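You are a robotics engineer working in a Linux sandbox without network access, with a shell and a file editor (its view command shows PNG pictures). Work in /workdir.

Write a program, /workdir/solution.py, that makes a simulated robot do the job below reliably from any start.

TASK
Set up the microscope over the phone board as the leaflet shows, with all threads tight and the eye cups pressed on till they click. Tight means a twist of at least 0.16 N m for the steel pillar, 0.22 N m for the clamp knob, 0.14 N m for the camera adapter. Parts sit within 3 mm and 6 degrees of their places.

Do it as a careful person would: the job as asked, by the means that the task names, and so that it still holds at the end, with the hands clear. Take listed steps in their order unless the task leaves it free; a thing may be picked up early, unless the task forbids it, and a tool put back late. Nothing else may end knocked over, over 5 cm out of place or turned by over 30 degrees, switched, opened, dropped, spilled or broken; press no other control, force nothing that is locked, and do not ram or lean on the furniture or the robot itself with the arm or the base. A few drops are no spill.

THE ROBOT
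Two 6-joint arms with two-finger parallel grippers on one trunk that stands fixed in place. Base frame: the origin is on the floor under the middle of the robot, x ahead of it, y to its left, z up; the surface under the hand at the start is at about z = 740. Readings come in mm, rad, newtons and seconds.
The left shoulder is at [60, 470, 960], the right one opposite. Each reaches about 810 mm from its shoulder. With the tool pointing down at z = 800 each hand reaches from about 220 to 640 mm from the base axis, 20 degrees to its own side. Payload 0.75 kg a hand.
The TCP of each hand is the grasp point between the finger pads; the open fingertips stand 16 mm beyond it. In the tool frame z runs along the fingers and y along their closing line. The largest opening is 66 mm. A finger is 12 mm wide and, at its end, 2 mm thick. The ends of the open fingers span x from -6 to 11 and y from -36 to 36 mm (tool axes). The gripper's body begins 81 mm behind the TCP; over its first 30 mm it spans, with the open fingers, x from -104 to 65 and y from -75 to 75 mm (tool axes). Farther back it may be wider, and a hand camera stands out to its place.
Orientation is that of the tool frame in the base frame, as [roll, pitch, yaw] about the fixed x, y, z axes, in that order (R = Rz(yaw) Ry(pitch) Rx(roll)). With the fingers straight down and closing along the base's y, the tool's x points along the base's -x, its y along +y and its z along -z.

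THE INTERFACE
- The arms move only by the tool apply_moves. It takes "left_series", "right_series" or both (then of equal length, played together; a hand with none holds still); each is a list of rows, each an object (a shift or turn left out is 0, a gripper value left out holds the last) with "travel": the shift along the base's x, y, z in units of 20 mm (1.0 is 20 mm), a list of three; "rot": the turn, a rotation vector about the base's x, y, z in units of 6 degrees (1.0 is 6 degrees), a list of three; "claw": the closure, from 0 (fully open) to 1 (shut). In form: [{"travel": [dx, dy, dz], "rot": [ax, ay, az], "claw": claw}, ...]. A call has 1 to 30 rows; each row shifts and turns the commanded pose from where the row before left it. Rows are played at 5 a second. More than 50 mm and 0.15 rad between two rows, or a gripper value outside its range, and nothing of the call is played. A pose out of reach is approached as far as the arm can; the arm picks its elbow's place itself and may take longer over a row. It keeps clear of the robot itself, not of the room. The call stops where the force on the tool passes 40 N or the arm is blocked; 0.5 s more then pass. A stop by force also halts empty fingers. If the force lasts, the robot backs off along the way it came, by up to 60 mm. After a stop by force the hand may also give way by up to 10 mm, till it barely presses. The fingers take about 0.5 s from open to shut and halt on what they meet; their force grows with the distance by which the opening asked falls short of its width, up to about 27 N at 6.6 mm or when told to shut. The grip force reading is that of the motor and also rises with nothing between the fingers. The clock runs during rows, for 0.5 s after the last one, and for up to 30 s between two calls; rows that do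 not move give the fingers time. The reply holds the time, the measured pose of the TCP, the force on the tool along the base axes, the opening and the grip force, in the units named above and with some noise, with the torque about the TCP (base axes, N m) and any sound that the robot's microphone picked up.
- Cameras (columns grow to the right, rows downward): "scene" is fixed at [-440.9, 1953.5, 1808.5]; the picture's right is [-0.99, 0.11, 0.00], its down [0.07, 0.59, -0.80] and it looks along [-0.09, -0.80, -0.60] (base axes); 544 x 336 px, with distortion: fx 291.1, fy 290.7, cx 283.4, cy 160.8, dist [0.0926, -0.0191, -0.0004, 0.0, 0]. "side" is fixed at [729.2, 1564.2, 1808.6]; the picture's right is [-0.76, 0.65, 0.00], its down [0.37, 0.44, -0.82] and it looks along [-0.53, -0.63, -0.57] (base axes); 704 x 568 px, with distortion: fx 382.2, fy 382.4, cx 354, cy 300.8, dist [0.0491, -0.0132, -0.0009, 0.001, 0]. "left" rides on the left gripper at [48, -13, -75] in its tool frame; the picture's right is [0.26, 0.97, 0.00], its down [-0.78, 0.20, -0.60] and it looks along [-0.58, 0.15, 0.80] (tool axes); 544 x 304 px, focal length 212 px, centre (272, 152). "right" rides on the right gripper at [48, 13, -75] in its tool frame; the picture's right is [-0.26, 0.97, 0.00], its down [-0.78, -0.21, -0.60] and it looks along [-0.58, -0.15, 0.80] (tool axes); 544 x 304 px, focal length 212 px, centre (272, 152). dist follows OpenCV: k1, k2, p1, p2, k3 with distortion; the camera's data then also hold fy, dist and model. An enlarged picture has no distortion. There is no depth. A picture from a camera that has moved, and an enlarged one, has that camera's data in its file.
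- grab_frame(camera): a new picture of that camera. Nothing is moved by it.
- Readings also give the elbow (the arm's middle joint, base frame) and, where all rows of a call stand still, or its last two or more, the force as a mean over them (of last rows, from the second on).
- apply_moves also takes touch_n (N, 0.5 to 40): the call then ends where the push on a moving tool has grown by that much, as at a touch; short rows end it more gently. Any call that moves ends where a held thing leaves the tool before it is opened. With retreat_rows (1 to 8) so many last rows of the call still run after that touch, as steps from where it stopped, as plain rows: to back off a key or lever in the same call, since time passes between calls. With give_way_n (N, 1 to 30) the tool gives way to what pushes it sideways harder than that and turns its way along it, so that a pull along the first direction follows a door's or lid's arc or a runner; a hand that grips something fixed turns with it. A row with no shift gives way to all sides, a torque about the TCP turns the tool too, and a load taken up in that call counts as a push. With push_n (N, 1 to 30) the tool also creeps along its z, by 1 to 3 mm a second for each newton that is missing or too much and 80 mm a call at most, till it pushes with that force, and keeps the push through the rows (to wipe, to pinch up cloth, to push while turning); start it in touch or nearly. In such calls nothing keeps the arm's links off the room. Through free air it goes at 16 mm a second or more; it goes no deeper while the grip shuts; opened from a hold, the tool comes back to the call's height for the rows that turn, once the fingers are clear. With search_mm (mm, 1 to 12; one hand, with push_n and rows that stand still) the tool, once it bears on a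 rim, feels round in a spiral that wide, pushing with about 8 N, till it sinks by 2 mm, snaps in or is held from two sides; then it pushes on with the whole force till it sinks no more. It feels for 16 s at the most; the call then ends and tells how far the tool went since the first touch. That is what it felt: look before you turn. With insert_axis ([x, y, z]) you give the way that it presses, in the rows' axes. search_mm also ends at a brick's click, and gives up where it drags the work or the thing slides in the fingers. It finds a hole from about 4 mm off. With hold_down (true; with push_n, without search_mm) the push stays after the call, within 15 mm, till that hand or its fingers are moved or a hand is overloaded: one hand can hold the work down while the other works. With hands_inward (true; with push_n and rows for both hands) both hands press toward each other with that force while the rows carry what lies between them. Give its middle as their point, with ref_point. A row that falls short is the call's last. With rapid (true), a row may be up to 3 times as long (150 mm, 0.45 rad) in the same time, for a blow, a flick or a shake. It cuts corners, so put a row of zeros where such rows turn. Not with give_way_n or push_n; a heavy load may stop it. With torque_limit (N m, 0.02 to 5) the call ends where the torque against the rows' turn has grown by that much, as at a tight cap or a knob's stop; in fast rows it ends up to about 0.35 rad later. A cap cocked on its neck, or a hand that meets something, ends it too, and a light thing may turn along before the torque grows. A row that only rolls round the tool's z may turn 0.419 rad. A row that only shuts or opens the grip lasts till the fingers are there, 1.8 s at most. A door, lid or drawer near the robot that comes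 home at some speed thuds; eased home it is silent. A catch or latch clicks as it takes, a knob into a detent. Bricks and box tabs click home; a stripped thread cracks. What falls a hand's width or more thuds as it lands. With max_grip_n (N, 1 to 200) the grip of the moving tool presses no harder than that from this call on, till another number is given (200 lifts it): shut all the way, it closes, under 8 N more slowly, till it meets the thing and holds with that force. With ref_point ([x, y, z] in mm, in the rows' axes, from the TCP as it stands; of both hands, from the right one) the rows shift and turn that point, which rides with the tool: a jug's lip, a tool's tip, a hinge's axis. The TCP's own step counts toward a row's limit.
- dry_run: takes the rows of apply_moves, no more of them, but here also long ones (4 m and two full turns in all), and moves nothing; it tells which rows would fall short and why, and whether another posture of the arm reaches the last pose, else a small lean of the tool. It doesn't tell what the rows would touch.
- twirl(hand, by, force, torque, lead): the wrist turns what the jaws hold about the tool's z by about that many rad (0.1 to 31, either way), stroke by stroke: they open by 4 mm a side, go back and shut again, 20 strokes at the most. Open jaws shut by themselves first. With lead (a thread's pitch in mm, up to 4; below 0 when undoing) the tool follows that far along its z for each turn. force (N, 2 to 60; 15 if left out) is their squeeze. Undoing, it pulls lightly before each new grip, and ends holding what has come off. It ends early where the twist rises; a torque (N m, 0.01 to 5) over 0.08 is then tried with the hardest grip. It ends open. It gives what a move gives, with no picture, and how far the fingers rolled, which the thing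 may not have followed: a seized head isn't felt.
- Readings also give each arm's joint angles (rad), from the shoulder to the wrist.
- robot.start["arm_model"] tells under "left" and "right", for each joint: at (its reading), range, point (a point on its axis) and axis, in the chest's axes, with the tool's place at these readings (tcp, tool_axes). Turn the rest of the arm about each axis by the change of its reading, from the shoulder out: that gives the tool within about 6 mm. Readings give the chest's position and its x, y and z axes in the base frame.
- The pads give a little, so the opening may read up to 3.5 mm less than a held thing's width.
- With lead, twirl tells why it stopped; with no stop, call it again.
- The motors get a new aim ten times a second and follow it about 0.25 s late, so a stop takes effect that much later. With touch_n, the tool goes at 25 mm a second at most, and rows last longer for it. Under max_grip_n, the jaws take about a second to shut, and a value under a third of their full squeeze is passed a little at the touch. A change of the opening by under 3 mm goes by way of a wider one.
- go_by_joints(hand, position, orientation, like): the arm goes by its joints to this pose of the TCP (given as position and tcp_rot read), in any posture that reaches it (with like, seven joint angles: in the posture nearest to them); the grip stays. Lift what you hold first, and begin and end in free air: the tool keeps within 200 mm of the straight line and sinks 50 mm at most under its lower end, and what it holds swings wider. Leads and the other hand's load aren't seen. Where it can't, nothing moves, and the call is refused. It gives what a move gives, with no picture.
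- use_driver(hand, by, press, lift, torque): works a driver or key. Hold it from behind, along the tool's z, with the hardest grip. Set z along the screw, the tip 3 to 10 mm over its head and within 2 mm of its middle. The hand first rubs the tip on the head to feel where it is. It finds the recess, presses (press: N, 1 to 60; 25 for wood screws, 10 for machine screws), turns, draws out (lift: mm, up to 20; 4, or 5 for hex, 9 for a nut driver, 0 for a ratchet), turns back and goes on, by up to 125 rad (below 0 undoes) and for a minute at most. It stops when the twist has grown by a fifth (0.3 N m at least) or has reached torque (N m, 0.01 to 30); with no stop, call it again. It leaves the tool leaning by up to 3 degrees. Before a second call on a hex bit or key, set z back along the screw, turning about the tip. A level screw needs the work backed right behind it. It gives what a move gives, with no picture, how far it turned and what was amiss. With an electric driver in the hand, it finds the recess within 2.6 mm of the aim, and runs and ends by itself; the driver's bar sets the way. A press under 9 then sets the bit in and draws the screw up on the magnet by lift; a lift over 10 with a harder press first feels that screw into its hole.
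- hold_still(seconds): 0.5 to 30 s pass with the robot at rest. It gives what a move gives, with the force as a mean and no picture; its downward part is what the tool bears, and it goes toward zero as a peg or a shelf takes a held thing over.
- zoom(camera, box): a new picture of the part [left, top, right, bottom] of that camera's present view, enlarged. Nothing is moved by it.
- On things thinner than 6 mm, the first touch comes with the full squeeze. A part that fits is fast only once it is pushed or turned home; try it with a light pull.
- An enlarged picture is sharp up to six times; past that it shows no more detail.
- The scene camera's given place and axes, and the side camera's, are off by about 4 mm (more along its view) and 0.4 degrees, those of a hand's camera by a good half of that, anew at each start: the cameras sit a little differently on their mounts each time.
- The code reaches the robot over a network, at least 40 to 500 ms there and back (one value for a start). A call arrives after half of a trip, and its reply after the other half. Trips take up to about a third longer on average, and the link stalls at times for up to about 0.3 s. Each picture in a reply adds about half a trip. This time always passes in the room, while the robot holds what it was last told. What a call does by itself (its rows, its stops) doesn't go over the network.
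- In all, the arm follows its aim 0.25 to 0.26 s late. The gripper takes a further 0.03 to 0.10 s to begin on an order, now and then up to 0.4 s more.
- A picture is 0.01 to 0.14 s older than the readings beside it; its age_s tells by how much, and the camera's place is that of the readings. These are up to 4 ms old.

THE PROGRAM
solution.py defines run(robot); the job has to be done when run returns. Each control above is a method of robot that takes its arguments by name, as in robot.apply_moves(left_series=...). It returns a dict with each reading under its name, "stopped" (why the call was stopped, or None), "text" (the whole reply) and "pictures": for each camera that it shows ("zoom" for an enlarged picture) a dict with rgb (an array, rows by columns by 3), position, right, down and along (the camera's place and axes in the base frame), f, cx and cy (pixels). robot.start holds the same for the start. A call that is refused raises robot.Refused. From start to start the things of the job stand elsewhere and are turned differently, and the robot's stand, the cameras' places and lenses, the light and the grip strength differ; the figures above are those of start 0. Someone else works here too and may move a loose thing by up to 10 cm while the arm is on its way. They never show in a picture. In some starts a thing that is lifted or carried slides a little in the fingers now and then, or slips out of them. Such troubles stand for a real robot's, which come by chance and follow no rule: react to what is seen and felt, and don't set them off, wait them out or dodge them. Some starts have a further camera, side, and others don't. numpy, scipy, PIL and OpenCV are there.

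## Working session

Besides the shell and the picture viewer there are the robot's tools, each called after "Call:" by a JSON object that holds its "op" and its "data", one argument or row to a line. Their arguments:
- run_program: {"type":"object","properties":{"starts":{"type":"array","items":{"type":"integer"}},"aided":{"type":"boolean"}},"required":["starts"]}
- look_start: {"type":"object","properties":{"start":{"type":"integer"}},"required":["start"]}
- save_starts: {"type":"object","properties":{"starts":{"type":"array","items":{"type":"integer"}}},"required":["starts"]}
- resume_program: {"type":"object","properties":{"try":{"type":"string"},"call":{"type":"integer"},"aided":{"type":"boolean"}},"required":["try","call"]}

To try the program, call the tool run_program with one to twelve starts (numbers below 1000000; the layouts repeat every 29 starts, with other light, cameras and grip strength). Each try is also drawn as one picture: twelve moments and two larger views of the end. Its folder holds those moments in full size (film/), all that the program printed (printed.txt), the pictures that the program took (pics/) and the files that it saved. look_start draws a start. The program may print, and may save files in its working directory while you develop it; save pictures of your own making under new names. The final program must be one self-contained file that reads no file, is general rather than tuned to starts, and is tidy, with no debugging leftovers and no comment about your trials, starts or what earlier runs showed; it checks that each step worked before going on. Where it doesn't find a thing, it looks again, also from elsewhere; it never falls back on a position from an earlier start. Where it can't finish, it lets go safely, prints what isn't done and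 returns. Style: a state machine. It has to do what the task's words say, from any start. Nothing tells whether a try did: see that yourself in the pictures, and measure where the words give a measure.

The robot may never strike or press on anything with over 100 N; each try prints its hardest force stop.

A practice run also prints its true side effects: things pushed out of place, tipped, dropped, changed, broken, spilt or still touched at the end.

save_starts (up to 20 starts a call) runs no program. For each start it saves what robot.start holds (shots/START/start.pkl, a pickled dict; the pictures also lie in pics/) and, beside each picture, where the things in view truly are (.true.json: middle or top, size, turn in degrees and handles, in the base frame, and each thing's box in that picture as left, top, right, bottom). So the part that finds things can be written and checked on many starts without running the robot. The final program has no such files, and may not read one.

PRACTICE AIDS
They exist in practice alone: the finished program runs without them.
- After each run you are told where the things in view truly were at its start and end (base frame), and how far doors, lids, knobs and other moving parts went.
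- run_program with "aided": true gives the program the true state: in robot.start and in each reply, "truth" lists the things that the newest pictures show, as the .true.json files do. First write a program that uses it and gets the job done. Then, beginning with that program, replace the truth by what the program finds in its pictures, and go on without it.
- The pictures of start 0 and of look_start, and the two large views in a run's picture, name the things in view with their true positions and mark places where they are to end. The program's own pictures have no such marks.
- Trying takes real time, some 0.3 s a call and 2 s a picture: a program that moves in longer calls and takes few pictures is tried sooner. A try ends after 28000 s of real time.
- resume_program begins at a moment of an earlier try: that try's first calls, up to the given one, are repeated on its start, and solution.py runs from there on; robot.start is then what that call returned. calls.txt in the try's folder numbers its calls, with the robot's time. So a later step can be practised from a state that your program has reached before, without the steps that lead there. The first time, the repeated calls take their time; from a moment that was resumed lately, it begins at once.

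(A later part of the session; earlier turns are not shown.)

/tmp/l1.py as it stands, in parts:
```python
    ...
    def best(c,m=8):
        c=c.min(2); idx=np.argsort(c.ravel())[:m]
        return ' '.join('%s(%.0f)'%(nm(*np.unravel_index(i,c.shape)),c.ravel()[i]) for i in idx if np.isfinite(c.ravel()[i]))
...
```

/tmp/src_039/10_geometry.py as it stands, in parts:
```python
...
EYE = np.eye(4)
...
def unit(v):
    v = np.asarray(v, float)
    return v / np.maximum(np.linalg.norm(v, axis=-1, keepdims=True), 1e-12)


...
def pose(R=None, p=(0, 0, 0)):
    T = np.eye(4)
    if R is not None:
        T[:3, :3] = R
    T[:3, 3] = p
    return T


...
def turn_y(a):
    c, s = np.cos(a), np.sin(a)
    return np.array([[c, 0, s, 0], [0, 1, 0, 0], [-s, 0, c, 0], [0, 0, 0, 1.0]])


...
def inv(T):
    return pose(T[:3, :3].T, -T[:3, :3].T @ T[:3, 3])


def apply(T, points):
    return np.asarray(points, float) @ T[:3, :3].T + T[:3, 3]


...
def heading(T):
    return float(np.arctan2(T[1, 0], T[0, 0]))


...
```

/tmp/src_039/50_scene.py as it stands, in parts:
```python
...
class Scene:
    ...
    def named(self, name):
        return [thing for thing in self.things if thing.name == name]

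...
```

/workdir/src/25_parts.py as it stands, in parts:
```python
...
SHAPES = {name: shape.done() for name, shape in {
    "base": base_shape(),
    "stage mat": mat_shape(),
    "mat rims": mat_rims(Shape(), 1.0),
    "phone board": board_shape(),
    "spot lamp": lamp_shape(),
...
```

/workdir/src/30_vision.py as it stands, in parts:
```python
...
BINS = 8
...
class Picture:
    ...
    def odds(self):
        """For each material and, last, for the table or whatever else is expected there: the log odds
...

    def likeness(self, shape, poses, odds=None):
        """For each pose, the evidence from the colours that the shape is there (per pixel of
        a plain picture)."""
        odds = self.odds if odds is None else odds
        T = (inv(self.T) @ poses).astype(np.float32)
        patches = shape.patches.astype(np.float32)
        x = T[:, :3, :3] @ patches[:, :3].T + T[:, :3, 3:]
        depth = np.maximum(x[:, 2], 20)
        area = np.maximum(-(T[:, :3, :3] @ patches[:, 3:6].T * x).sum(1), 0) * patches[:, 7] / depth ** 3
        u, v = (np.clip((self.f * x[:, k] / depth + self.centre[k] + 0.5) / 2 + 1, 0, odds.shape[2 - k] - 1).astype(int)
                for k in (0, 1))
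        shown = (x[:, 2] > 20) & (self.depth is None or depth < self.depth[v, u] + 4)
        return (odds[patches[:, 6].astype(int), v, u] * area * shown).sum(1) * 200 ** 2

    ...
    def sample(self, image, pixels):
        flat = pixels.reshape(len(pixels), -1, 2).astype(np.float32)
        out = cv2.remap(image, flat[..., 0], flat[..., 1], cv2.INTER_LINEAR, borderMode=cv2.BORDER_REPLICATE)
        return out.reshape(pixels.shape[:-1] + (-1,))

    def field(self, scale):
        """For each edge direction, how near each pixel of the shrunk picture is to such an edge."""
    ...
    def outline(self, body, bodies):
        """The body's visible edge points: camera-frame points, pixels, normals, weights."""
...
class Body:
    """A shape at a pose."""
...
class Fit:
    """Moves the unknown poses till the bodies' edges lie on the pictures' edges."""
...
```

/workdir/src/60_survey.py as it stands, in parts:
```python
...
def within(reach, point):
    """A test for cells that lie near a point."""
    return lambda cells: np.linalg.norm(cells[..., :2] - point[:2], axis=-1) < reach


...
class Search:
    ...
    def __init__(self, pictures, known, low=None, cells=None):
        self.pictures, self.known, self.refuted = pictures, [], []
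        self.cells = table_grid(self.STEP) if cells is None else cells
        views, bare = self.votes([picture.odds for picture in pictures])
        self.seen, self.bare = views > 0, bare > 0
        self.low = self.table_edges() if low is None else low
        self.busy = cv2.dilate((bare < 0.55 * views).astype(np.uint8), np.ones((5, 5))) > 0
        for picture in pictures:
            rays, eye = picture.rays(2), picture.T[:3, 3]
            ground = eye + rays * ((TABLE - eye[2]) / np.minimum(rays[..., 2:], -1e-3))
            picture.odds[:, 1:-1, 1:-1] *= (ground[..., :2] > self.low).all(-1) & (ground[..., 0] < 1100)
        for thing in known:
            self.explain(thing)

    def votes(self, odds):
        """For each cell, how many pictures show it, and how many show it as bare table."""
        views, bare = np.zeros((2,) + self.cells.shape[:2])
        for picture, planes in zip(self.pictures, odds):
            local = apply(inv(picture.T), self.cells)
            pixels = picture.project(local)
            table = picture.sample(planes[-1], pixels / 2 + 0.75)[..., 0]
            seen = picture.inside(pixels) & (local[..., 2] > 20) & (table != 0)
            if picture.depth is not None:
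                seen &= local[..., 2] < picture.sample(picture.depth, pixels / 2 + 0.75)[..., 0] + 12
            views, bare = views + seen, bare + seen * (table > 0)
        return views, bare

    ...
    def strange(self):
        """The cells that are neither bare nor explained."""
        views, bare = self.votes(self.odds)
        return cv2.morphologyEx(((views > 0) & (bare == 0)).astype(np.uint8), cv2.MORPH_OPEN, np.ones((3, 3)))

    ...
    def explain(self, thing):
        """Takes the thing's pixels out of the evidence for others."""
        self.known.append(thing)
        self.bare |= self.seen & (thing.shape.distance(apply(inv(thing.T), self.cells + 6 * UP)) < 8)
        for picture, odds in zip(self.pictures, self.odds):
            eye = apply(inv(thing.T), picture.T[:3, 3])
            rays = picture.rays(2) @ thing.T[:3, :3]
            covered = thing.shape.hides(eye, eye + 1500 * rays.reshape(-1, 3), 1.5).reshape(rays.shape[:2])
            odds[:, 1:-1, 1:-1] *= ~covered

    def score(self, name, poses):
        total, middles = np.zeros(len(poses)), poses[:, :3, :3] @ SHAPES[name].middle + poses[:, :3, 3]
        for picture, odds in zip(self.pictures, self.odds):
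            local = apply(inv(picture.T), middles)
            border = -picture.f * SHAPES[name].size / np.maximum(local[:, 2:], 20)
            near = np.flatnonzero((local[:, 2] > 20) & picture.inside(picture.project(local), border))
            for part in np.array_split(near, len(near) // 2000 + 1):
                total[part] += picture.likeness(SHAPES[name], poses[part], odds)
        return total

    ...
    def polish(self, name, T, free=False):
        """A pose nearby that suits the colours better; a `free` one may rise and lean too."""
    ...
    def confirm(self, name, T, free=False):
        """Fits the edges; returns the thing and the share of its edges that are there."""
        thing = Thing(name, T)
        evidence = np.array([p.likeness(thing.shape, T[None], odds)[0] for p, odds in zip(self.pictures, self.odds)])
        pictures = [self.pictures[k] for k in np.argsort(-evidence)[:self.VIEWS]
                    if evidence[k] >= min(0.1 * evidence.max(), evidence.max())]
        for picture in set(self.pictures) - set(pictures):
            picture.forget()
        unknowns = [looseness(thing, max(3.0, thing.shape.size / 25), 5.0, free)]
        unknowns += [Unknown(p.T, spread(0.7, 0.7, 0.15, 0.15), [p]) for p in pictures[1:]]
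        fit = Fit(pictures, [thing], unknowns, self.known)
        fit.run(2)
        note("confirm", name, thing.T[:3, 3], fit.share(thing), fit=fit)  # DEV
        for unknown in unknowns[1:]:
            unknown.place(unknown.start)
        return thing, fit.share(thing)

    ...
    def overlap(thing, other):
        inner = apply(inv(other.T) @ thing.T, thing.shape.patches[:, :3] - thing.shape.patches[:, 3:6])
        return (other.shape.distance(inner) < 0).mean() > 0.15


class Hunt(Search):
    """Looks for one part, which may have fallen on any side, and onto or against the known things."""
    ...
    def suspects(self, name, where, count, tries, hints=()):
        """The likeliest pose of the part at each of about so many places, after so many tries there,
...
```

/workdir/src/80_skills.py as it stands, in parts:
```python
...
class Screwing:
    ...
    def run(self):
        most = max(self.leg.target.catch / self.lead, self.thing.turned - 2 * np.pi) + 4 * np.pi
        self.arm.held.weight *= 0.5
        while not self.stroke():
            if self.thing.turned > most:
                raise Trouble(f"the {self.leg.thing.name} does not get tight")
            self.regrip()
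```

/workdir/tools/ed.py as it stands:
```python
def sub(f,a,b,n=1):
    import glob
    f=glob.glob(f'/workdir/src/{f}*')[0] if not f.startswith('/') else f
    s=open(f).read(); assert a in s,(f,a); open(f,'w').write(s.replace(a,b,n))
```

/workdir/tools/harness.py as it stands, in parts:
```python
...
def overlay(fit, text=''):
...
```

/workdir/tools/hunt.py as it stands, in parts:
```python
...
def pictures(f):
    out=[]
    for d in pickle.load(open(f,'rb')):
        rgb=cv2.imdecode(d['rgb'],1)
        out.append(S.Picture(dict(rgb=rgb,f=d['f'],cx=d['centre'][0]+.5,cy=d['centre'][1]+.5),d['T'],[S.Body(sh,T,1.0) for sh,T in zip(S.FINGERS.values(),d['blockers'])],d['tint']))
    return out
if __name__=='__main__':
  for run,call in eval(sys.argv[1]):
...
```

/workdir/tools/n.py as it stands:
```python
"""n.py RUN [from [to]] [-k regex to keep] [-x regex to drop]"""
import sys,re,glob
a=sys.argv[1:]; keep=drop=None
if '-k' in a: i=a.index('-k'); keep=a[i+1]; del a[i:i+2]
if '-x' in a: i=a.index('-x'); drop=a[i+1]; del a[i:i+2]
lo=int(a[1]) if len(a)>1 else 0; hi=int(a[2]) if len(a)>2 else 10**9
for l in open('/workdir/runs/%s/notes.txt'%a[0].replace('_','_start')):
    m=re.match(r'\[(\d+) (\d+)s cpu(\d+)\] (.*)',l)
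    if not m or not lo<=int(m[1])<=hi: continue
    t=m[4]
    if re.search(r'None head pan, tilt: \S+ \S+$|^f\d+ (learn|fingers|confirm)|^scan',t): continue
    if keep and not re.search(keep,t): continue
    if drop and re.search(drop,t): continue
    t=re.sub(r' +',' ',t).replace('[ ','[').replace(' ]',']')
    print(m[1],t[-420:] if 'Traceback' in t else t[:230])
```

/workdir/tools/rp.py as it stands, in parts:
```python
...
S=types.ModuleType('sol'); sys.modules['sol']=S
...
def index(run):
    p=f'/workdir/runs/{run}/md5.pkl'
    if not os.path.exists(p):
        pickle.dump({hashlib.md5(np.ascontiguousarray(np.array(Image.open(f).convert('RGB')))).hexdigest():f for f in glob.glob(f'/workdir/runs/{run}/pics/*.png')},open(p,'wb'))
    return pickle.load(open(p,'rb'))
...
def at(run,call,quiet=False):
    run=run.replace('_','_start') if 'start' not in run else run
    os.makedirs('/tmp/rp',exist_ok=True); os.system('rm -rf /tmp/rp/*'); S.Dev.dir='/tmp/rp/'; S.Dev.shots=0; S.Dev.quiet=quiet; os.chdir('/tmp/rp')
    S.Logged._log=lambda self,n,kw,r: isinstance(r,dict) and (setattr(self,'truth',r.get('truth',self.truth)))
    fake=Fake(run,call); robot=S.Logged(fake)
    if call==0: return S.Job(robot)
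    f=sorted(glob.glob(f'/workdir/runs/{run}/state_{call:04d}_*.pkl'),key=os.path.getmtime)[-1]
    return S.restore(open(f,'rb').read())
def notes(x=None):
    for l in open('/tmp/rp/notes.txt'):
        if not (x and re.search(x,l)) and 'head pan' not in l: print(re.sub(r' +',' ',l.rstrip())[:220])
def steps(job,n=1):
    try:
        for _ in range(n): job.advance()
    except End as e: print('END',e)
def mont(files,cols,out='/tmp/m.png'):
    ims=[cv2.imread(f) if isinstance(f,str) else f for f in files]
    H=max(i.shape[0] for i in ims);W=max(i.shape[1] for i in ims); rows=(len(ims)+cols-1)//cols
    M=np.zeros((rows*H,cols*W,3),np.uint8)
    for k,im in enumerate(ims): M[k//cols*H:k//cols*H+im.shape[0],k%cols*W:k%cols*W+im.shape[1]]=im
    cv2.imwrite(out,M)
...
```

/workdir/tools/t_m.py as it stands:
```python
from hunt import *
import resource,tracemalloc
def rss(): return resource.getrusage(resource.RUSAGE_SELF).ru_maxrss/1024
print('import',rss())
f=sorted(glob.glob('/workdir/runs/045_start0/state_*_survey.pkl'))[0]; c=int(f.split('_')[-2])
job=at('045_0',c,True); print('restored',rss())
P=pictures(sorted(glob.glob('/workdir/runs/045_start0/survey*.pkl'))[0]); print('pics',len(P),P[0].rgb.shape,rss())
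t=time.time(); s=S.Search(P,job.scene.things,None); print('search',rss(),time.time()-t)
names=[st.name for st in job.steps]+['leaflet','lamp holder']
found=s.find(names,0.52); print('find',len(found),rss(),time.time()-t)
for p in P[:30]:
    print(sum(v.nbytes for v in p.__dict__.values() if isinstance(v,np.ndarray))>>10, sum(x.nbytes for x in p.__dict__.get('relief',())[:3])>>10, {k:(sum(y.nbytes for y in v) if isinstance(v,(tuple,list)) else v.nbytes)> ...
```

```bash
cd /workdir; cat > /tmp/e.py <<'E'
from ed import sub
sub('60','views, bare = self.votes([picture.odds for picture in pictures])','views, bare = self.votes()')
sub('60','    def votes(self, odds):','    def votes(self):')
sub('60','        for picture, planes in zip(self.pictures, odds):','        for picture in self.pictures:')
sub('60','picture.sample(planes[-1], pixels','picture.sample(picture.odds[-1], pixels')
sub('60','self.votes(self.odds)','self.votes()')
sub('60','''        for picture, odds in zip(self.pictures, self.odds):
            eye =''','''        for picture in self.pictures:
            eye =''')
sub('60','            odds[:, 1:-1, 1:-1] *= ~covered','            picture.odds[:, 1:-1, 1:-1] *= ~covered')
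sub('60','''        for picture, odds in zip(self.pictures, self.odds):
            local''','''        for picture in self.pictures:
            local''')
sub('60','picture.likeness(SHAPES[name], poses[part], odds)','picture.likeness(SHAPES[name], poses[part])')
sub('60','np.array([p.likeness(thing.shape, T[None], odds)[0] for p, odds in zip(self.pictures, self.odds)])','np.array([picture.likeness(thing.shape, T[None])[0] for picture in self.pictures])')
sub('30','def likeness(self, shape, poses, odds=None):','def likeness(self, shape, poses):')
sub('30','''        odds = self.odds if odds is None else odds
        T = (inv(self.T) @ poses).astype(np.float32)
''','''        odds, T = self.odds, (inv(self.T) @ poses).astype(np.float32)
''')
E
tools/py /tmp/e.py; cd tools; sed -i '/^for p in P\[:30\]/,$d' t_m.py; ./py t_m.py; cd ..; python3 tools/n.py 045_2 1500 2200 -k 'DROP|SUSP|IDENT|TROUBLE' | cut -c1-330 | head -24
```

```text
import 90.73828125
restored 134.4296875
pics 20 (304, 544, 3) 147.26953125
search 212.984375 0.6243460178375244
find 19 328.36328125 20.36833906173706
1511 SUSPECTS [(array([502.48, -137.1 , 778.46]), np.float64(0.26))] [([443.0, -34.0, 995.0], 174.0, 35, [977.0, 1012.0]), ([689.0, -166.0, 758.0], 85.0, 137, [738.0, 778.0])]
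1537 SUSPECTS [(array([693.61, -168.76, 759.96]), np.float64(0.36))] [([443.0, -34.0, 995.0], 174.0, 35, [977.0, 1012.0]), ([689.0, -166.0, 758.0], 85.0, 137, [738.0, 778.0])]
1569 SUSPECTS [(array([697.08, 477.19, 759.97]), np.float64(0.35)), (array([693.61, -168.76, 759.96]), np.float64(0.36)), (array([581.95, 479.2 , 757.17]), np.float64(0.35))] [([443.0, -34.0, 995.0], 174.0, 35, [977.0, 1012.0]), ([689.
1581 IDENTIFIED [(array([688.9 , 466.14, 764.12]), array([-1. , -0.01, -0.03]), np.float64(0.41))] [([443.0, -34.0, 995.0], 174.0, 35, [977.0, 1012.0]), ([689.0, -166.0, 758.0], 85.0, 137, [738.0, 778.0])]
1594 IDENTIFIED [(array([694.98, -169.78, 759.06]), array([0.19, 0.03, -0.98]), np.float64(0.45))] [([443.0, -34.0, 995.0], 174.0, 35, [977.0, 1012.0]), ([689.0, -166.0, 758.0], 85.0, 137, [738.0, 778.0])]
1607 IDENTIFIED [(array([595.46, 476.7 , 761.15]), array([0.39, 0.03, -0.92]), np.float64(0.26))] [([443.0, -34.0, 995.0], 174.0, 35, [977.0, 1012.0]), ([689.0, -166.0, 758.0], 85.0, 137, [738.0, 778.0])]
1607 SUSPECTS [(array([693.56, -168.77, 759.99]), np.float64(0.36))] [([443.0, -34.0, 995.0], 174.0, 35, [977.0, 1012.0]), ([689.0, -166.0, 758.0], 85.0, 137, [738.0, 778.0])]
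1607 TROUBLE seek the eye cup was not found again
1622 SUSPECTS [(array([506.3 , -138.17, 779.79]), np.float64(0.46)), (array([584.53, -91.24, 778.42]), np.float64(0.24))] [([443.0, -34.0, 995.0], 174.0, 35, [977.0, 1012.0]), ([689.0, -166.0, 758.0], 85.0, 137, [738.0, 778.0])]
1633 IDENTIFIED [] [([443.0, -34.0, 995.0], 174.0, 35, [977.0, 1012.0]), ([689.0, -166.0, 758.0], 85.0, 137, [738.0, 778.0])]
1651 SUSPECTS [(array([693.91, -170.87, 759.67]), np.float64(0.4)), (array([699.45, -163.51, 746.7]), np.float64(0.34))] [([443.0, -34.0, 995.0], 174.0, 35, [977.0, 1012.0]), ([689.0, -166.0, 758.0], 85.0, 137, [738.0, 778.0])]
1684 SUSPECTS [(array([696.18, -170.37, 758.25]), np.float64(0.38))] [([443.0, -34.0, 995.0], 174.0, 35, [977.0, 1012.0]), ([689.0, -166.0, 758.0], 85.0, 137, [738.0, 778.0])]
1697 IDENTIFIED [(array([694.98, -168.87, 758.42]), array([-0.95, -0.01, 0.31]), np.float64(0.38))] [([443.0, -34.0, 995.0], 174.0, 35, [977.0, 1012.0]), ([689.0, -166.0, 758.0], 85.0, 137, [738.0, 778.0])]
1697 SUSPECTS [(array([696.18, -170.37, 758.25]), np.float64(0.38))] [([443.0, -34.0, 995.0], 174.0, 35, [977.0, 1012.0]), ([689.0, -166.0, 758.0], 85.0, 137, [738.0, 778.0])]
1697 TROUBLE seek the eye cup was not found again
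1714 SUSPECTS [] [([443.0, -34.0, 995.0], 174.0, 35, [977.0, 1012.0]), ([689.0, -166.0, 758.0], 85.0, 137, [738.0, 778.0])]
1734 SUSPECTS [(array([693.97, -171.92, 758.85]), np.float64(0.41)), (array([726.91, -243.43, 760.86]), np.float64(0.34))] [([443.0, -34.0, 995.0], 174.0, 35, [977.0, 1012.0]), ([689.0, -166.0, 758.0], 85.0, 137, [738.0, 778.0])]
1764 SUSPECTS [(array([695.32, -170.63, 756.45]), np.float64(0.36)), (array([598.15, 448.83, 753.81]), np.float64(0.36))] [([443.0, -34.0, 995.0], 174.0, 35, [977.0, 1012.0]), ([689.0, -166.0, 758.0], 85.0, 137, [738.0, 778.0])]
1777 IDENTIFIED [(array([698.45, -168.91, 756.78]), array([-0.98, 0. , 0.2]), np.float64(0.42))] [([443.0, -34.0, 995.0], 174.0, 35, [977.0, 1012.0]), ([689.0, -166.0, 758.0], 85.0, 137, [738.0, 778.0])]
1789 IDENTIFIED [(array([579.27, 475.1 , 775.19]), array([-0.7, -0.4, -0.6]), np.float64(0.36)), (array([598.54, 471.37, 747.44]), array([-0., -0., -1.]), np.float64(0.23))] [([443.0, -34.0, 995.0], 174.0, 35, [977.0, 1012.0]), ([689.0
1789 SUSPECTS [(array([695.32, -170.63, 756.45]), np.float64(0.36))] [([443.0, -34.0, 995.0], 174.0, 35, [977.0, 1012.0]), ([689.0, -166.0, 758.0], 85.0, 137, [738.0, 778.0])]
1789 TROUBLE seek the eye cup was not found again
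1808 SUSPECTS [(array([507. , -134.38, 786.02]), np.float64(0.18))] [([443.0, -34.0, 995.0], 174.0, 35, [977.0, 1012.0]), ([689.0, -166.0, 758.0], 85.0, 137, [738.0, 778.0])]
1828 SUSPECTS [(array([696.6 , -169.78, 747.91]), np.float64(0.5)), (array([694.32, -170.31, 757.71]), np.float64(0.36)), (array([728.43, -244.25, 759.26]), np.float64(0.31))] [([443.0, -34.0, 995.0], 174.0, 35, [977.0, 1012.0]), ([689
```

View /workdir/runs/045_start2/film.png

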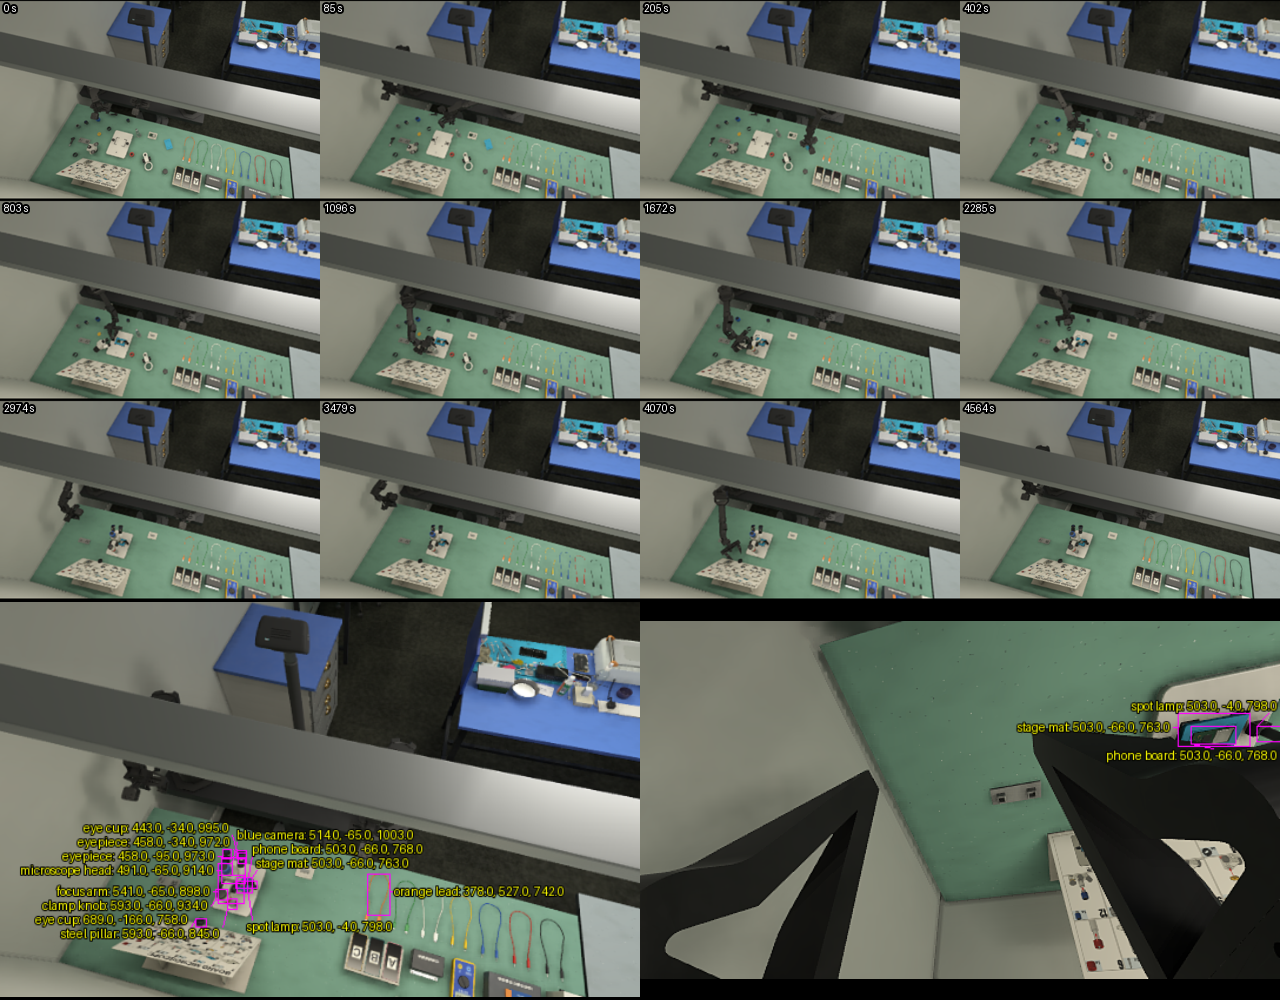

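```bash
cd /workdir; cat > /tmp/e.py <<'E'
from ed import sub
sub('60','''        options = [(T, False) for T in poses] + [(self.polish(name, T, True), True) for T in poses]
''','''        leaning = poses + [T for hint in hints for T in self.tumbled(name, hint)]
        options = [(T, False) for T in poses] + [(self.polish(name, T, True), True) for T in leaning]
''')
sub('60','''    def weigh(self, name, T, free):''','''    def tumbled(self, name, T):
        """The few poses, turned any way near this one, that suit the colours best."""
        rng, middle, poses = np.random.default_rng(0), SHAPES[name].middle, np.tile(EYE, (4000, 1, 1))
        poses[:, :3, :3] = Rotation.from_quat(rng.normal(size=(4000, 4))).as_matrix()
        poses[:, :3, 3] = apply(T, middle) + 4 * rng.normal(size=(4000, 3)) - poses[:, :3, :3] @ middle
        return poses[np.argsort(-self.score(name, poses))[:8]]

    def weigh(self, name, T, free):''')
E
tools/py /tmp/e.py; cat > tools/t_d.py <<'E'
from hunt import *
def ident(run,c,sv,hint):
    job=at(run,c); th=job.leg.thing
    P=pictures('/workdir/runs/%s/survey%04d.pkl'%(run.replace('_','_start'),sv)); t=time.time()
    h=S.Hunt(P,[x for x in job.scene.things if x is not th],job.edges)
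    T=S.pose(p=hint)@S.pose(p=-th.shape.middle)
    R=h.suspects(th.name,S.within(25+th.shape.size/3,np.array(hint)),1,10,[T])
    print(sv,len(P),'%.1fs'%(time.time()-t),[(x.middle,x.T[2,:3],round(float(s),2)) for x,s in R])
    return job,R,P
if __name__=='__main__':
  c=int(sorted(glob.glob('/workdir/runs/045_start2/state_*_seek.pkl'))[-3].split('_')[-2])
  for sv in (1594,1697,1777): job,R,P=ident('045_2',c,sv,[694,-169,760.])
  notes('confirm'); mont([p.rgb[::-1,::-1,::-1] for p in P],3)
  th=job.leg.thing; th.T=R[0][0].T; job.state='plan'; job.mishaps=0; job.cleared=True; steps(job); print(job.state, job.leg and job.leg.info)
E
cd tools; ./py t_d.py 2>&1 | tail -22 | cut -c1-200; cd ..;  python3 tools/n.py 045_15 100 210 -k 'DROP|SUSP|IDENT|rims' | cut -c1-250 | tail
```

```text
1594 3 2.5s [(array([ 694.64, -169.79,  759.35]), array([-0., -0., -1.]), 0.45)]
1697 26 3.7s [(array([ 693.2, -170. ,  759.1]), array([ 0., -0.,  1.]), 0.51)]
1777 3 2.4s [(array([ 695.13, -169.67,  759.19]), array([ 0.01, -0.  , -1.  ]), 0.36)]
[1885 0s cpu11] suspect False [ 692.56 -171.04 759.02] [ 0. -0. 1.] 8003.19 0.36 750.96 True
[1885 0s cpu12] suspect False [ 693.81 -169.28 758.78] [-0.93 0.03 0.37] 7603.36 0.35 741.33 True
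[1885 0s cpu12] suspect False [ 693.83 -166.24 755.38] [-0.98 0.03 0.18] 7905.67 0.30 738.13 True
[1885 0s cpu12] suspect True [ 692.21 -174.39 764.51] [-0.92 -0.01 0.4 ] 8133.91 0.28 747.12 True
[1885 0s cpu12] suspect True [ 692.74 -170.19 759.27] [-0.89 0. 0.46] 8195.95 0.26 742.02 True
[1885 0s cpu13] suspect True [ 693.02 -169.04 758.67] [-0.88 -0.17 0.44] 7910.91 0.33 741.32 True
[1885 0s cpu13] suspect True [ 692.73 -170.92 759.4 ] [ 0.15 -0.99 0.01] 7907.43 0.23 741.44 True
[1885 0s cpu13] suspect True [ 695.29 -170.4 758.69] [-0.1 -0.51 -0.86] 8638.05 0.32 743.78 True
[1885 0s cpu14] suspect True [ 695.37 -170.43 758.65] [-0.13 -0.51 -0.85] 8674.93 0.32 743.72 True
[1885 0s cpu14] suspect True [ 694.8 -169.99 759.48] [-0.14 -0.13 -0.98] 8312.55 0.36 748.69 True
[1885 0s cpu14] suspect False [ 695.13 -169.67 759.19] [ 0.01 -0. -1. ] 7743.84 0.36 751.06 True
take ('plan', 'eye cup', 'right', 'tilt', 135, 'hold', np.int64(15), 'total', np.float64(16.88193442627803), 'pick', np.float64(3.918168776250498), 'put', np.float64(0.48971486938283215), 'stop', np.i
189 rims 0.28
189 rims 0.71
189 SUSPECTS [(array([527.65, -30.72, 772.6]), np.float64(0.87))] [([527.0, -28.0, 773.0], 87.0, 22, [758.0, 787.0])]
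199 rims 0.70
199 rims 0.70
199 rims 0.70
199 rims 0.30
199 rims 0.32
199 rims 0.70
199 IDENTIFIED [(array([526.12, -32.36, 772.68]), array([0.38, 0. , 0.93]), np.float64(0.89))] [([527.0, -28.0, 773.0], 87.0, 22, [758.0, 787.0])]
```

View /tmp/m.png

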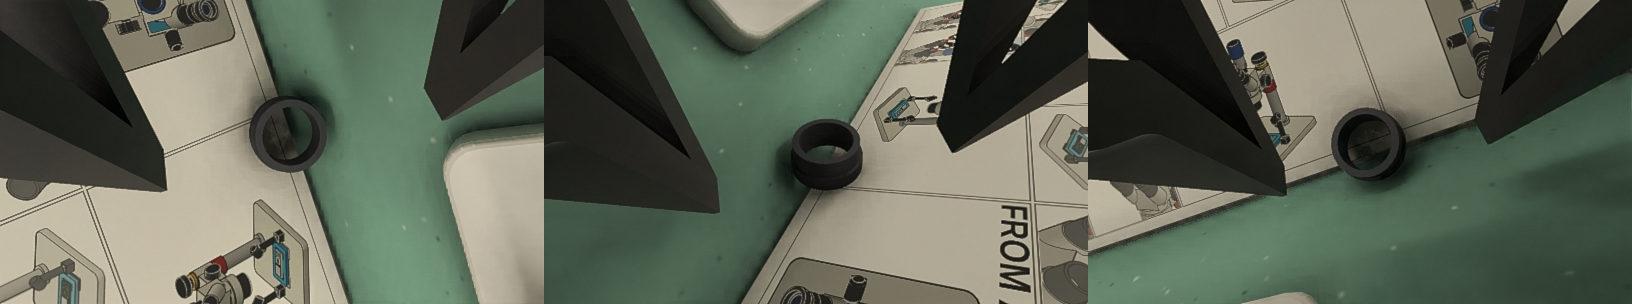

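```bash
cd /workdir/tools; cat > t_e.py <<'E'
from hunt import *
c=int(sorted(glob.glob('/workdir/runs/045_start2/state_*_seek.pkl'))[-3].split('_')[-2])
job=at('045_2',c); th=job.leg.thing; lf=job.scene.named('leaflet')[0]; print(lf.T[:3,3],S.heading(lf.T)/S.DEG, lf.T[:3,2])
P=pictures('/workdir/runs/045_start2/survey1777.pkl')
h=S.Hunt(P,[x for x in job.scene.things if x is not th],job.edges)
for a in (137,-43):
    T=S.pose(p=[692,-169,758.])@S.turn_y(a*S.DEG)@S.pose(p=-th.shape.middle)
    r=h.weigh(th.name,T,True); print(h.score(th.name,T[None]),r[0],r[1].middle,r[1].T[:3,2],r[2],h.overlap(r[1],lf))
    F=h.polish(th.name,T,True); print(' polished',S.apply(F,th.shape.middle),F[:3,2],h.score(th.name,F[None]))
T0=S.pose(p=[694,-169,760.])@S.pose(p=-th.shape.middle)
for T in h.tumbled(th.name,T0): print(S.apply(T,th.shape.middle),T[:3,2],h.score(th.name,T[None]))
fit=S.Fit(P,[lf],[],[]); cv2.imwrite('/tmp/a.png',S.overlay(fit))
mont(['/tmp/rp/f001.jpg','/tmp/a.png'],2)
E
./py t_e.py
```

```text
[ 702.13 -116.16  739.95] 1.4335230552232856 [ 0.   -0.01  1.  ]
[5447.14] 50.46452694498087 [ 693.38 -169.95  758.83] [ 0.68  0.05 -0.73] 0.8267356601604283 False
 polished [ 692.01 -171.04  760.42] [ 0.26 -0.22 -0.94] [7838.15]
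[5131.74] 21.79156110444303 [ 694.25 -171.11  758.09] [-0.67  0.1   0.73] 0.5530507261486071 False
 polished [ 694.26 -170.54  756.87] [-0.21  0.12  0.97] [8099.7]
[ 692.91 -176.51  758.59] [-0.53  0.85  0.07] [8576.72]
[ 695.02 -173.33  759.76] [-0.58  0.32 -0.75] [8519.14]
[ 692.3  -174.11  762.24] [ 0.63 -0.64  0.44] [8499.97]
[ 693.19 -171.35  760.14] [ 0.38 -0.77  0.5 ] [8488.38]
[ 693.6  -172.85  760.29] [-0.35  0.12 -0.93] [8442.09]
[ 693.79 -173.25  759.32] [-0.33 -0.13 -0.93] [8439.3]
[ 695.66 -170.66  757.81] [-0.53  0.14 -0.84] [8406.1]
[ 696.03 -172.16  760.32] [-0.72  0.24 -0.65] [8398.41]
```

View /tmp/m.png

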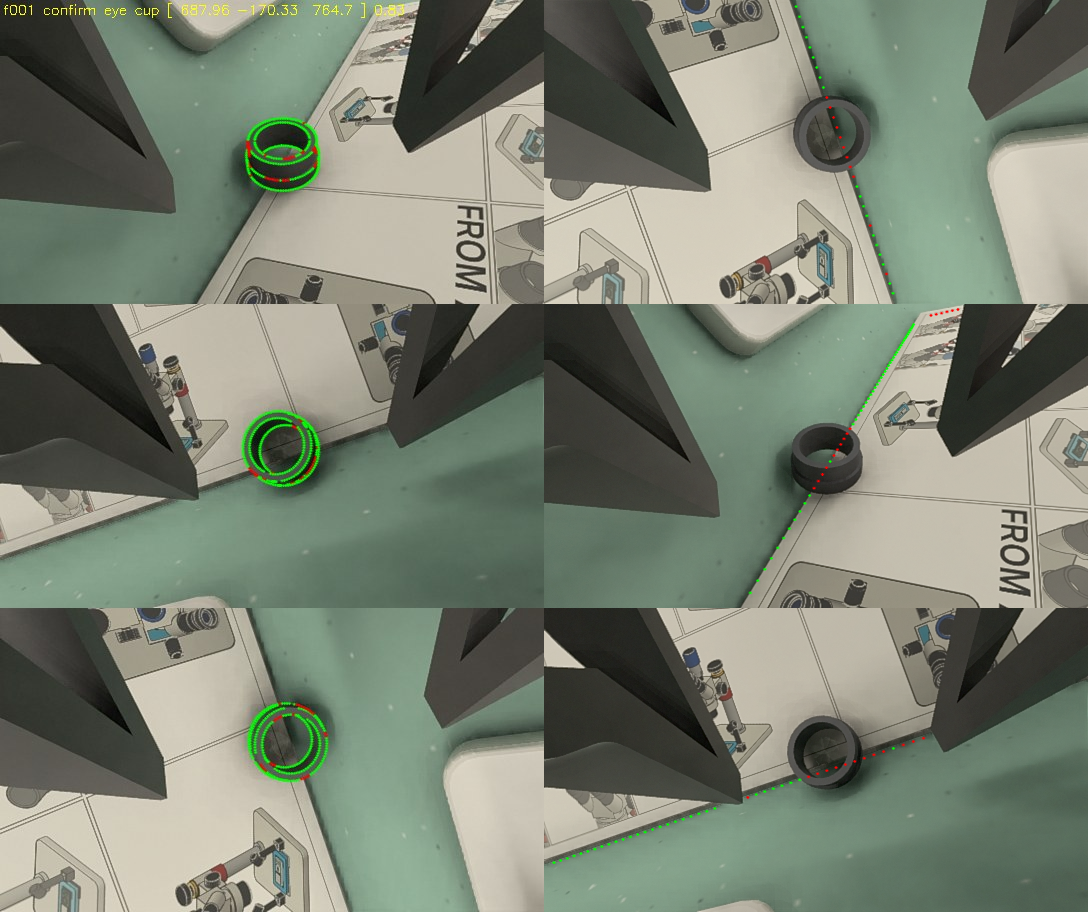

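```bash
cd /workdir; sed -n 176,400p src/30_vision.py; grep -n "def contour" -A32 src/20_shape.py
```

```text
        gx, gy = (self.sample(slope, grid).mean(2) for slope in self.relief[:2])
        nx, ny = normals[:, 0, None, None], normals[:, 1, None, None]
        across = np.sqrt(((gx * nx + gy * ny) ** 2).mean(2))
        along = ((gx * ny - gy * nx) ** 2).mean(2)[:, 1:-1]
        a, b, c = across[:, :-2], across[:, 1:-1], across[:, 2:]
        peak = (b >= a) & (b > c) & self.inside(grid[:, 1:-1, 2], 1)
        place = s[1:-1] + np.clip(0.5 * (c - a) / np.maximum(2 * b - a - c, 1e-6), -0.5, 0.5)
        power = b * self.sample(self.relief[2], grid[:, 1:-1, 2])[..., 0]
        clear = peak * power ** 3 / (power ** 3 + 2.6 ** 3) * (b ** 2 / (b ** 2 + 4 * along + 1e-9)) ** 2
        clear *= 0.6 + 0.4 * power / (power + 12)
        best = np.argsort(-clear, axis=1)[:, :5]
        return np.take_along_axis(place, best, 1), np.take_along_axis(clear, best, 1)

    def in_sight(self, points, bodies, own):
        """Which points (base frame) no body hides from the camera."""
        eye = self.T[:3, 3]
        free = np.ones(len(points), bool)
        rays = unit(points - eye)
        for body in list(bodies) + [Body(b.shape, self.T @ b.T, b.margin) for b in self.blockers]:
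            to = body.middle - eye
            near = free & (to @ to - np.maximum(rays @ to, 0) ** 2 < (body.shape.size + 3) ** 2)
            if near.any():
                back = inv(body.T)
                margin = 0.0 if body is own else body.margin
                free[near] = ~body.shape.hides(apply(back, eye), apply(back, points[near]), margin)
        return free

    def outline(self, body, bodies):
        """The body's visible edge points: camera-frame points, pixels, normals, weights."""
        T = inv(self.T) @ body.T
        p, t, w, out, index = body.shape.outline(inv(T)[:3, 3])
        x = apply(T, p)
        pixels = self.project(x)
        keep = (x[:, 2] > 15) & self.inside(pixels, 4)
        keep[keep] = self.in_sight(apply(body.T, p[keep]), bodies, body)
        x, pixels = x[keep], pixels[keep]
        along = self.project(x + t[keep] @ T[:3, :3].T) - pixels
        length = np.linalg.norm(along, axis=1)
        w = w[keep] * np.minimum(length * body.shape.step / 6, 1)
        return x, pixels, unit(along[:, ::-1] * (1, -1)), w, index[keep]


class Body:
    """A shape at a pose."""

    def __init__(self, shape, T, margin=0.0):
        self.shape, self.T, self.margin = shape, T, margin

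    @property
    def middle(self):
        return apply(self.T, self.shape.middle)

    def corners(self, margin=0.0):
        return apply(self.T, list(itertools.product(*zip(self.shape.low - margin, self.shape.high + margin))))


class Unknown:
    """A pose that a fit may change, with the bodies, cameras and other unknowns that ride on it."""

    def __init__(self, T, cov, riders):
        self.T, self.start, self.info = T, T, np.linalg.inv(cov)
        self.cov, self.riders, self.children = cov, riders, []

    def place(self, T):
        move, self.T = T @ np.linalg.inv(self.T), T
        for rider in self.riders + self.children:
            rider.T = move @ rider.T
        for child in self.children:
            child.start = move @ child.start

    def carries(self, thing):
        return thing in self.riders


class Fit:
    """Moves the unknown poses till the bodies' edges lie on the pictures' edges."""

    def __init__(self, pictures, bodies, unknowns, others=()):
        self.pictures, self.bodies, self.unknowns = pictures, bodies, unknowns
        self.solids = list(bodies) + [b for b in others if not any(b is a for a in bodies)]
        self.support = {}

    def traces(self, only=None):
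        """For each body in each picture: its edge points and how their pixels follow the unknowns."""
        for picture, body in itertools.product(self.pictures, self.bodies):
            signs = [u.carries(body) - u.carries(picture) for u in self.unknowns]
            if not any(signs) or (only is not None and not signs[only]):
                continue
            x, pixels, normals, weights, index = picture.outline(body, self.solids)
            if len(x) < 3:
                continue
            lens = np.zeros((len(x), 2, 3))
            lens[:, 0, 0] = lens[:, 1, 1] = picture.f / x[:, 2]
            lens[:, :, 2] = -picture.f * x[:, :2] / x[:, 2:] ** 2
            flow = np.zeros((len(x), 2, 6 * len(signs)))
            for k, (unknown, sign) in enumerate(zip(self.unknowns, signs)):
                if sign:
                    T = inv(picture.T) @ unknown.T
                    rows = lens @ T[:3, :3]
                    local = apply(inv(T), x)[:, None]
                    flow[:, :, 6 * k:6 * k + 6] = sign * np.concatenate([rows, np.cross(local, rows)], 2)
            yield picture, body, pixels, normals, weights, flow, index

    def glance(self, k, rounds=10):
        """Brings a very unsure pose near by the colours alone."""
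        unknown, rng = self.unknowns[k], np.random.default_rng(0)
        root, mean, scatter = np.linalg.cholesky(unknown.cov), np.zeros(6), 1.7 * np.eye(6)
        for _ in range(rounds):
            z = rng.multivariate_normal(mean, scatter, 1200)
            moves = unknown.T @ nudges(z @ root.T) @ inv(unknown.T)
            score = np.zeros(len(z))
            for picture, body in itertools.product(self.pictures, self.bodies):
                if unknown.carries(body) != unknown.carries(picture):
                    way = moves if unknown.carries(body) else np.linalg.inv(moves)
                    score += picture.likeness(body.shape, way @ body.T)
            best = z[np.argsort(0.002 * abs(score.max()) * (z ** 2).sum(1) - score)[:60]]
            mean, scatter = best.mean(0), 1.5 * np.cov(best.T) + 1e-5 * np.eye(6)
        unknown.place(unknown.T @ nudge(root @ mean))
        unknown.cov = root @ (4 * scatter + 0.003 * np.eye(6)) @ root.T

    def search(self, k, keep=1):
        """Tries many poses within one unknown's spread and returns the best few that differ."""
        unknown, rng = self.unknowns[k], np.random.default_rng(0)
        traces = [(p, px, n, w, flow[:, :, 6 * k:6 * k + 6]) for p, _, px, n, w, flow, _ in self.traces(k)]
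        if not traces:
            return [unknown.T]
        every = max(1, sum(len(t[1]) for t in traces) // 220)
        traces = [(p, px[::every], n[::every], w[::every], flow[::every]) for p, px, n, w, flow in traces]
        root = np.linalg.cholesky(unknown.cov)
        across = np.vstack([np.einsum("nk,nkj->nj", n, flow) for _, _, n, _, flow in traces]) @ root
        _, gain, axes = np.linalg.svd(across / np.sqrt(len(across)), full_matrices=False)
        if gain[0] < 0.8:
            return [unknown.T]

        def score(z, scale):
            total = -0.012 * np.maximum((z ** 2).sum(1) - 6, 0) * sum(t[3].sum() for t in traces) / 6
            delta = (z @ axes @ root.T).astype(np.float32)
            for picture, pixels, normals, weights, flow in traces:
                field = picture.field(scale)
                moved = pixels[..., None].astype(np.float32) + flow.astype(np.float32) @ delta.T
                u, v = ((moved + 0.5) / scale).astype(int).transpose(1, 0, 2)
                bins = np.round(np.arctan2(normals[:, 1], normals[:, 0]) / np.pi * BINS).astype(int) % BINS
                there = (u >= 0) & (v >= 0) & (u < field.shape[2]) & (v < field.shape[1])
                total += weights @ (field[bins[:, None], v * there, u * there] * there)
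            return total

        scale = next(s for s in (1, 2, 3, 4, 6) if s == 6 or np.prod(np.maximum(gain * 2.2 / s, 1)) < 2500)
        z = rng.normal(size=(3000, len(gain))) * np.where(gain > 0.7 * scale, 1.25, 0.3)
        z[0] = 0
        while True:
            for size in (1.2, 0.6):
                z = self.distinct(z, score(z, scale), gain / scale, 8)
                step = np.minimum(size * scale / gain, 0.7)
                z = np.vstack([z, np.repeat(z, 70, 0) + rng.normal(size=(70 * len(z), len(gain))) * step])
            if scale == 1:
                break
            scale //= 2
        z = self.distinct(z, score(z, 1), gain / 1.5, keep)
        return [unknown.T @ nudge(root @ axes.T @ row) for row in z]

    @staticmethod
    def distinct(z, scores, gain, count):
        z, chosen = z[np.argsort(-scores)], []
        while len(z) and len(chosen) < count:
            chosen.append(z[0])
            z = z[np.linalg.norm((z - z[0]) * gain, axis=1) > 1.5]
        return np.array(chosen)

    def refine(self, widths=(3.0, 1.8, 1.1, 0.8)):
        """Gauss-Newton on softly chosen edges; returns the evidence for the result."""
        size = 6 * len(self.unknowns)
        prior = block_diag(*[u.info for u in self.unknowns])
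        for width in widths:
            self.rows = []
            for picture, body, pixels, normals, weights, flow, index in self.traces():
                places, clear = picture.crossings(pixels, normals, int(2.5 * width + 2))
                self.rows.append((picture, body, np.einsum("nk,nkj->nj", normals, flow), places, clear, weights,
                                  pixels, normals, index))
            self.support = {}
            if not self.rows:
                return -np.inf
            J, places, clear, weights = (np.concatenate([r[k] for r in self.rows]) for k in (2, 3, 4, 5))
            away = np.concatenate([offset(u.start, u.T) for u in self.unknowns])
            delta = np.zeros(size)
            for _ in range(5):
                gaps = places - (J @ delta)[:, None]
                match = clear * np.exp(-0.5 * (gaps / width) ** 2)
                found = match.sum(1)
                trust = weights * found / (found + 0.25) * 0.25 / width ** 2
                gap = (match * gaps).sum(1) / (found + 1e-9)
                seen = (J.T * trust) @ J
                delta += np.linalg.solve(seen + prior, J.T @ (trust * gap) - prior @ (away + delta))
            for k, unknown in enumerate(self.unknowns):
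                unknown.place(unknown.T @ nudge(delta[6 * k:6 * k + 6]))
        self.cov, self.seen = np.linalg.inv(seen + prior), seen
        hit = np.minimum((clear * np.exp(-0.5 * (gaps / 1.2) ** 2)).max(1) / 0.7, 1)
        ends = np.cumsum([len(r[5]) for r in self.rows])
        for row, hits in zip(self.rows, np.split(hit, ends[:-1])):
            got, total = self.support.get(id(row[1]), (0.0, 0.0))
            self.support[id(row[1])] = (got + hits @ row[5], total + row[5].sum())
        away = away + delta
        self.surprise = float(np.sqrt(away @ prior @ away))
        return float((hit - 0.3) @ weights) - 0.5 * self.surprise ** 2

    def run(self, tries=3):
        """Searches each unknown in turn, then refines all of them together."""
        best = -np.inf
        for k, unknown in enumerate(self.unknowns):
            before, results = [u.T for u in self.unknowns], []
            for T in self.search(k, tries):
                for u, old in zip(self.unknowns, before):
                    u.place(old)
                unknown.place(T)
                alone = Fit(self.pictures, self.bodies, [unknown], self.solids)
                results.append((alone.refine((2.5, 1.2)), unknown.T))
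            unknown.place(max(results, key=lambda r: r[0])[1])
        return max(best, self.refine((1.8, 1.1, 0.8)))

    def share(self, *bodies):
        """The share of the bodies' expected edges that the pictures show."""
        got, total = np.sum([self.support.get(id(body), (0.0, 0.0)) for body in bodies], axis=0)
        return got / (total + 3)
```

```bash
cd /workdir; cat > /tmp/e.py <<'E'
from ed import sub
sub('60','''        leaning = poses + [T for hint in hints for T in self.tumbled(name, hint)]
        options = [(T, False) for T in poses] + [(self.polish(name, T, True), True) for T in leaning]
''','''        options = [(T, False) for T in poses] + [(self.polish(name, T, True), True) for T in poses]
''')
sub('60','''        options = [(T, False) for T in hints] + options
''','''        options = [(T, False) for T in hints] + [(T, True) for hint in hints for T in self.tumbled(name, hint)] + options
''')
sub('60','''        """The few poses, turned any way near this one, that suit the colours best."""
        rng, middle, poses = np.random.default_rng(0), SHAPES[name].middle, np.tile(EYE, (4000, 1, 1))
        poses[:, :3, :3] = Rotation.from_quat(rng.normal(size=(4000, 4))).as_matrix()
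        poses[:, :3, 3] = apply(T, middle) + 4 * rng.normal(size=(4000, 3)) - poses[:, :3, :3] @ middle
        return poses[np.argsort(-self.score(name, poses))[:8]]
''','''        """The few poses near this one, turned any way, that suit the colours and the edges best."""
        rng, shape, poses = np.random.default_rng(0), SHAPES[name], np.tile(EYE, (3000, 1, 1))
        poses[:, :3, :3] = Rotation.from_quat(rng.normal(size=(3000, 4))).as_matrix()
        poses[:, :3, 3] = (apply(T, shape.middle) - poses[:, :3, :3] @ shape.middle
                           + shape.size / 12 * rng.normal(size=(3000, 3)))
        scores = self.score(name, poses)
        poses = poses[scores >= 0.6 * scores.max()][:1000]
        edginess = [sum(picture.edginess(Body(shape, T)) for picture in self.pictures) for T in poses]
        return poses[np.argsort(edginess)[-5:]]
''')
sub('30','''        return x, pixels, unit(along[:, ::-1] * (1, -1)), w, index[keep]
''','''        return x, pixels, unit(along[:, ::-1] * (1, -1)), w, index[keep]

    def edginess(self, body):
        """A rough measure of how much of the body's outline lies on edges."""
        _, pixels, normals, weights, _ = self.outline(body, [body])
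        u, v = (pixels / 2).astype(int).T
        return self.field(2)[directions(normals), v, u] @ weights / (weights.sum() + 3)
''')
sub('30','''                bins = np.round(np.arctan2(normals[:, 1], normals[:, 0]) / np.pi * BINS).astype(int) % BINS
''','')
sub('30','field[bins[:, None], v * there','field[directions(normals)[:, None], v * there')
sub('30','''class Picture:
''','''def directions(normals):
    return np.round(np.arctan2(normals[:, 1], normals[:, 0]) / np.pi * BINS).astype(int) % BINS


class Picture:
''')
sub('80','suspects(suspect.name, near, 1, 10, [suspect.T])','suspects(suspect.name, near, 1, 15, [suspect.T])')
E
tools/py /tmp/e.py; cd tools; sed -i 's/(1594,1697,1777)/(1594,1777)/; s/,1,10,\[T\]/,1,15,[T]/' t_d.py; ./py t_d.py 2>&1 | grep -v suspect | tail -22 | cut -c1-200;  grep -c . /tmp/rp/notes.txt; grep suspect /tmp/rp/notes.txt | head -8 | cut -c1-150
```

```text
1594 3 4.7s [(array([ 693.83, -170.01,  758.49]), array([-0.16, -0.66, -0.73]), 0.83)]
1777 3 4.7s [(array([ 693.35, -170.05,  758.93]), array([ 0.68, -0.02, -0.73]), 0.83)]
In the state 'plan': no way was found to bring the eye cup to its place.
plan None
31
[1885 0s cpu10] suspect False [ 692.56 -171.04  759.02] [ 0. -0.  1.] 8003.19 0.36 750.96 True
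[1885 0s cpu10] suspect True [ 695.54 -168.63  756.3 ] [-0.61  0.22  0.76] 6152.23 0.51 740.56 True
[1885 0s cpu11] suspect True [ 694.44 -170.85  757.82] [0.61 0.26 0.75] 6814.15 0.55 741.95 True
[1885 0s cpu11] suspect True [ 693.39 -169.91  758.81] [ 0.45 -0.51 -0.73] 6407.04 0.83 742.02 True
[1885 0s cpu11] suspect True [ 693.35 -170.05  758.93] [ 0.68 -0.02 -0.73] 6560.71 0.83 742.14 True
[1885 0s cpu11] suspect True [ 693.42 -169.87  758.75] [-0.16 -0.66 -0.73] 6456.47 0.83 741.99 True
[1885 0s cpu12] suspect False [ 693.82 -169.28  758.77] [-0.93  0.03  0.37] 7617.27 0.35 741.32 True
[1885 0s cpu12] suspect False [ 693.31 -170.33  758.46] [-0.99  0.    0.13] 8570.07 0.27 741.08 True
```

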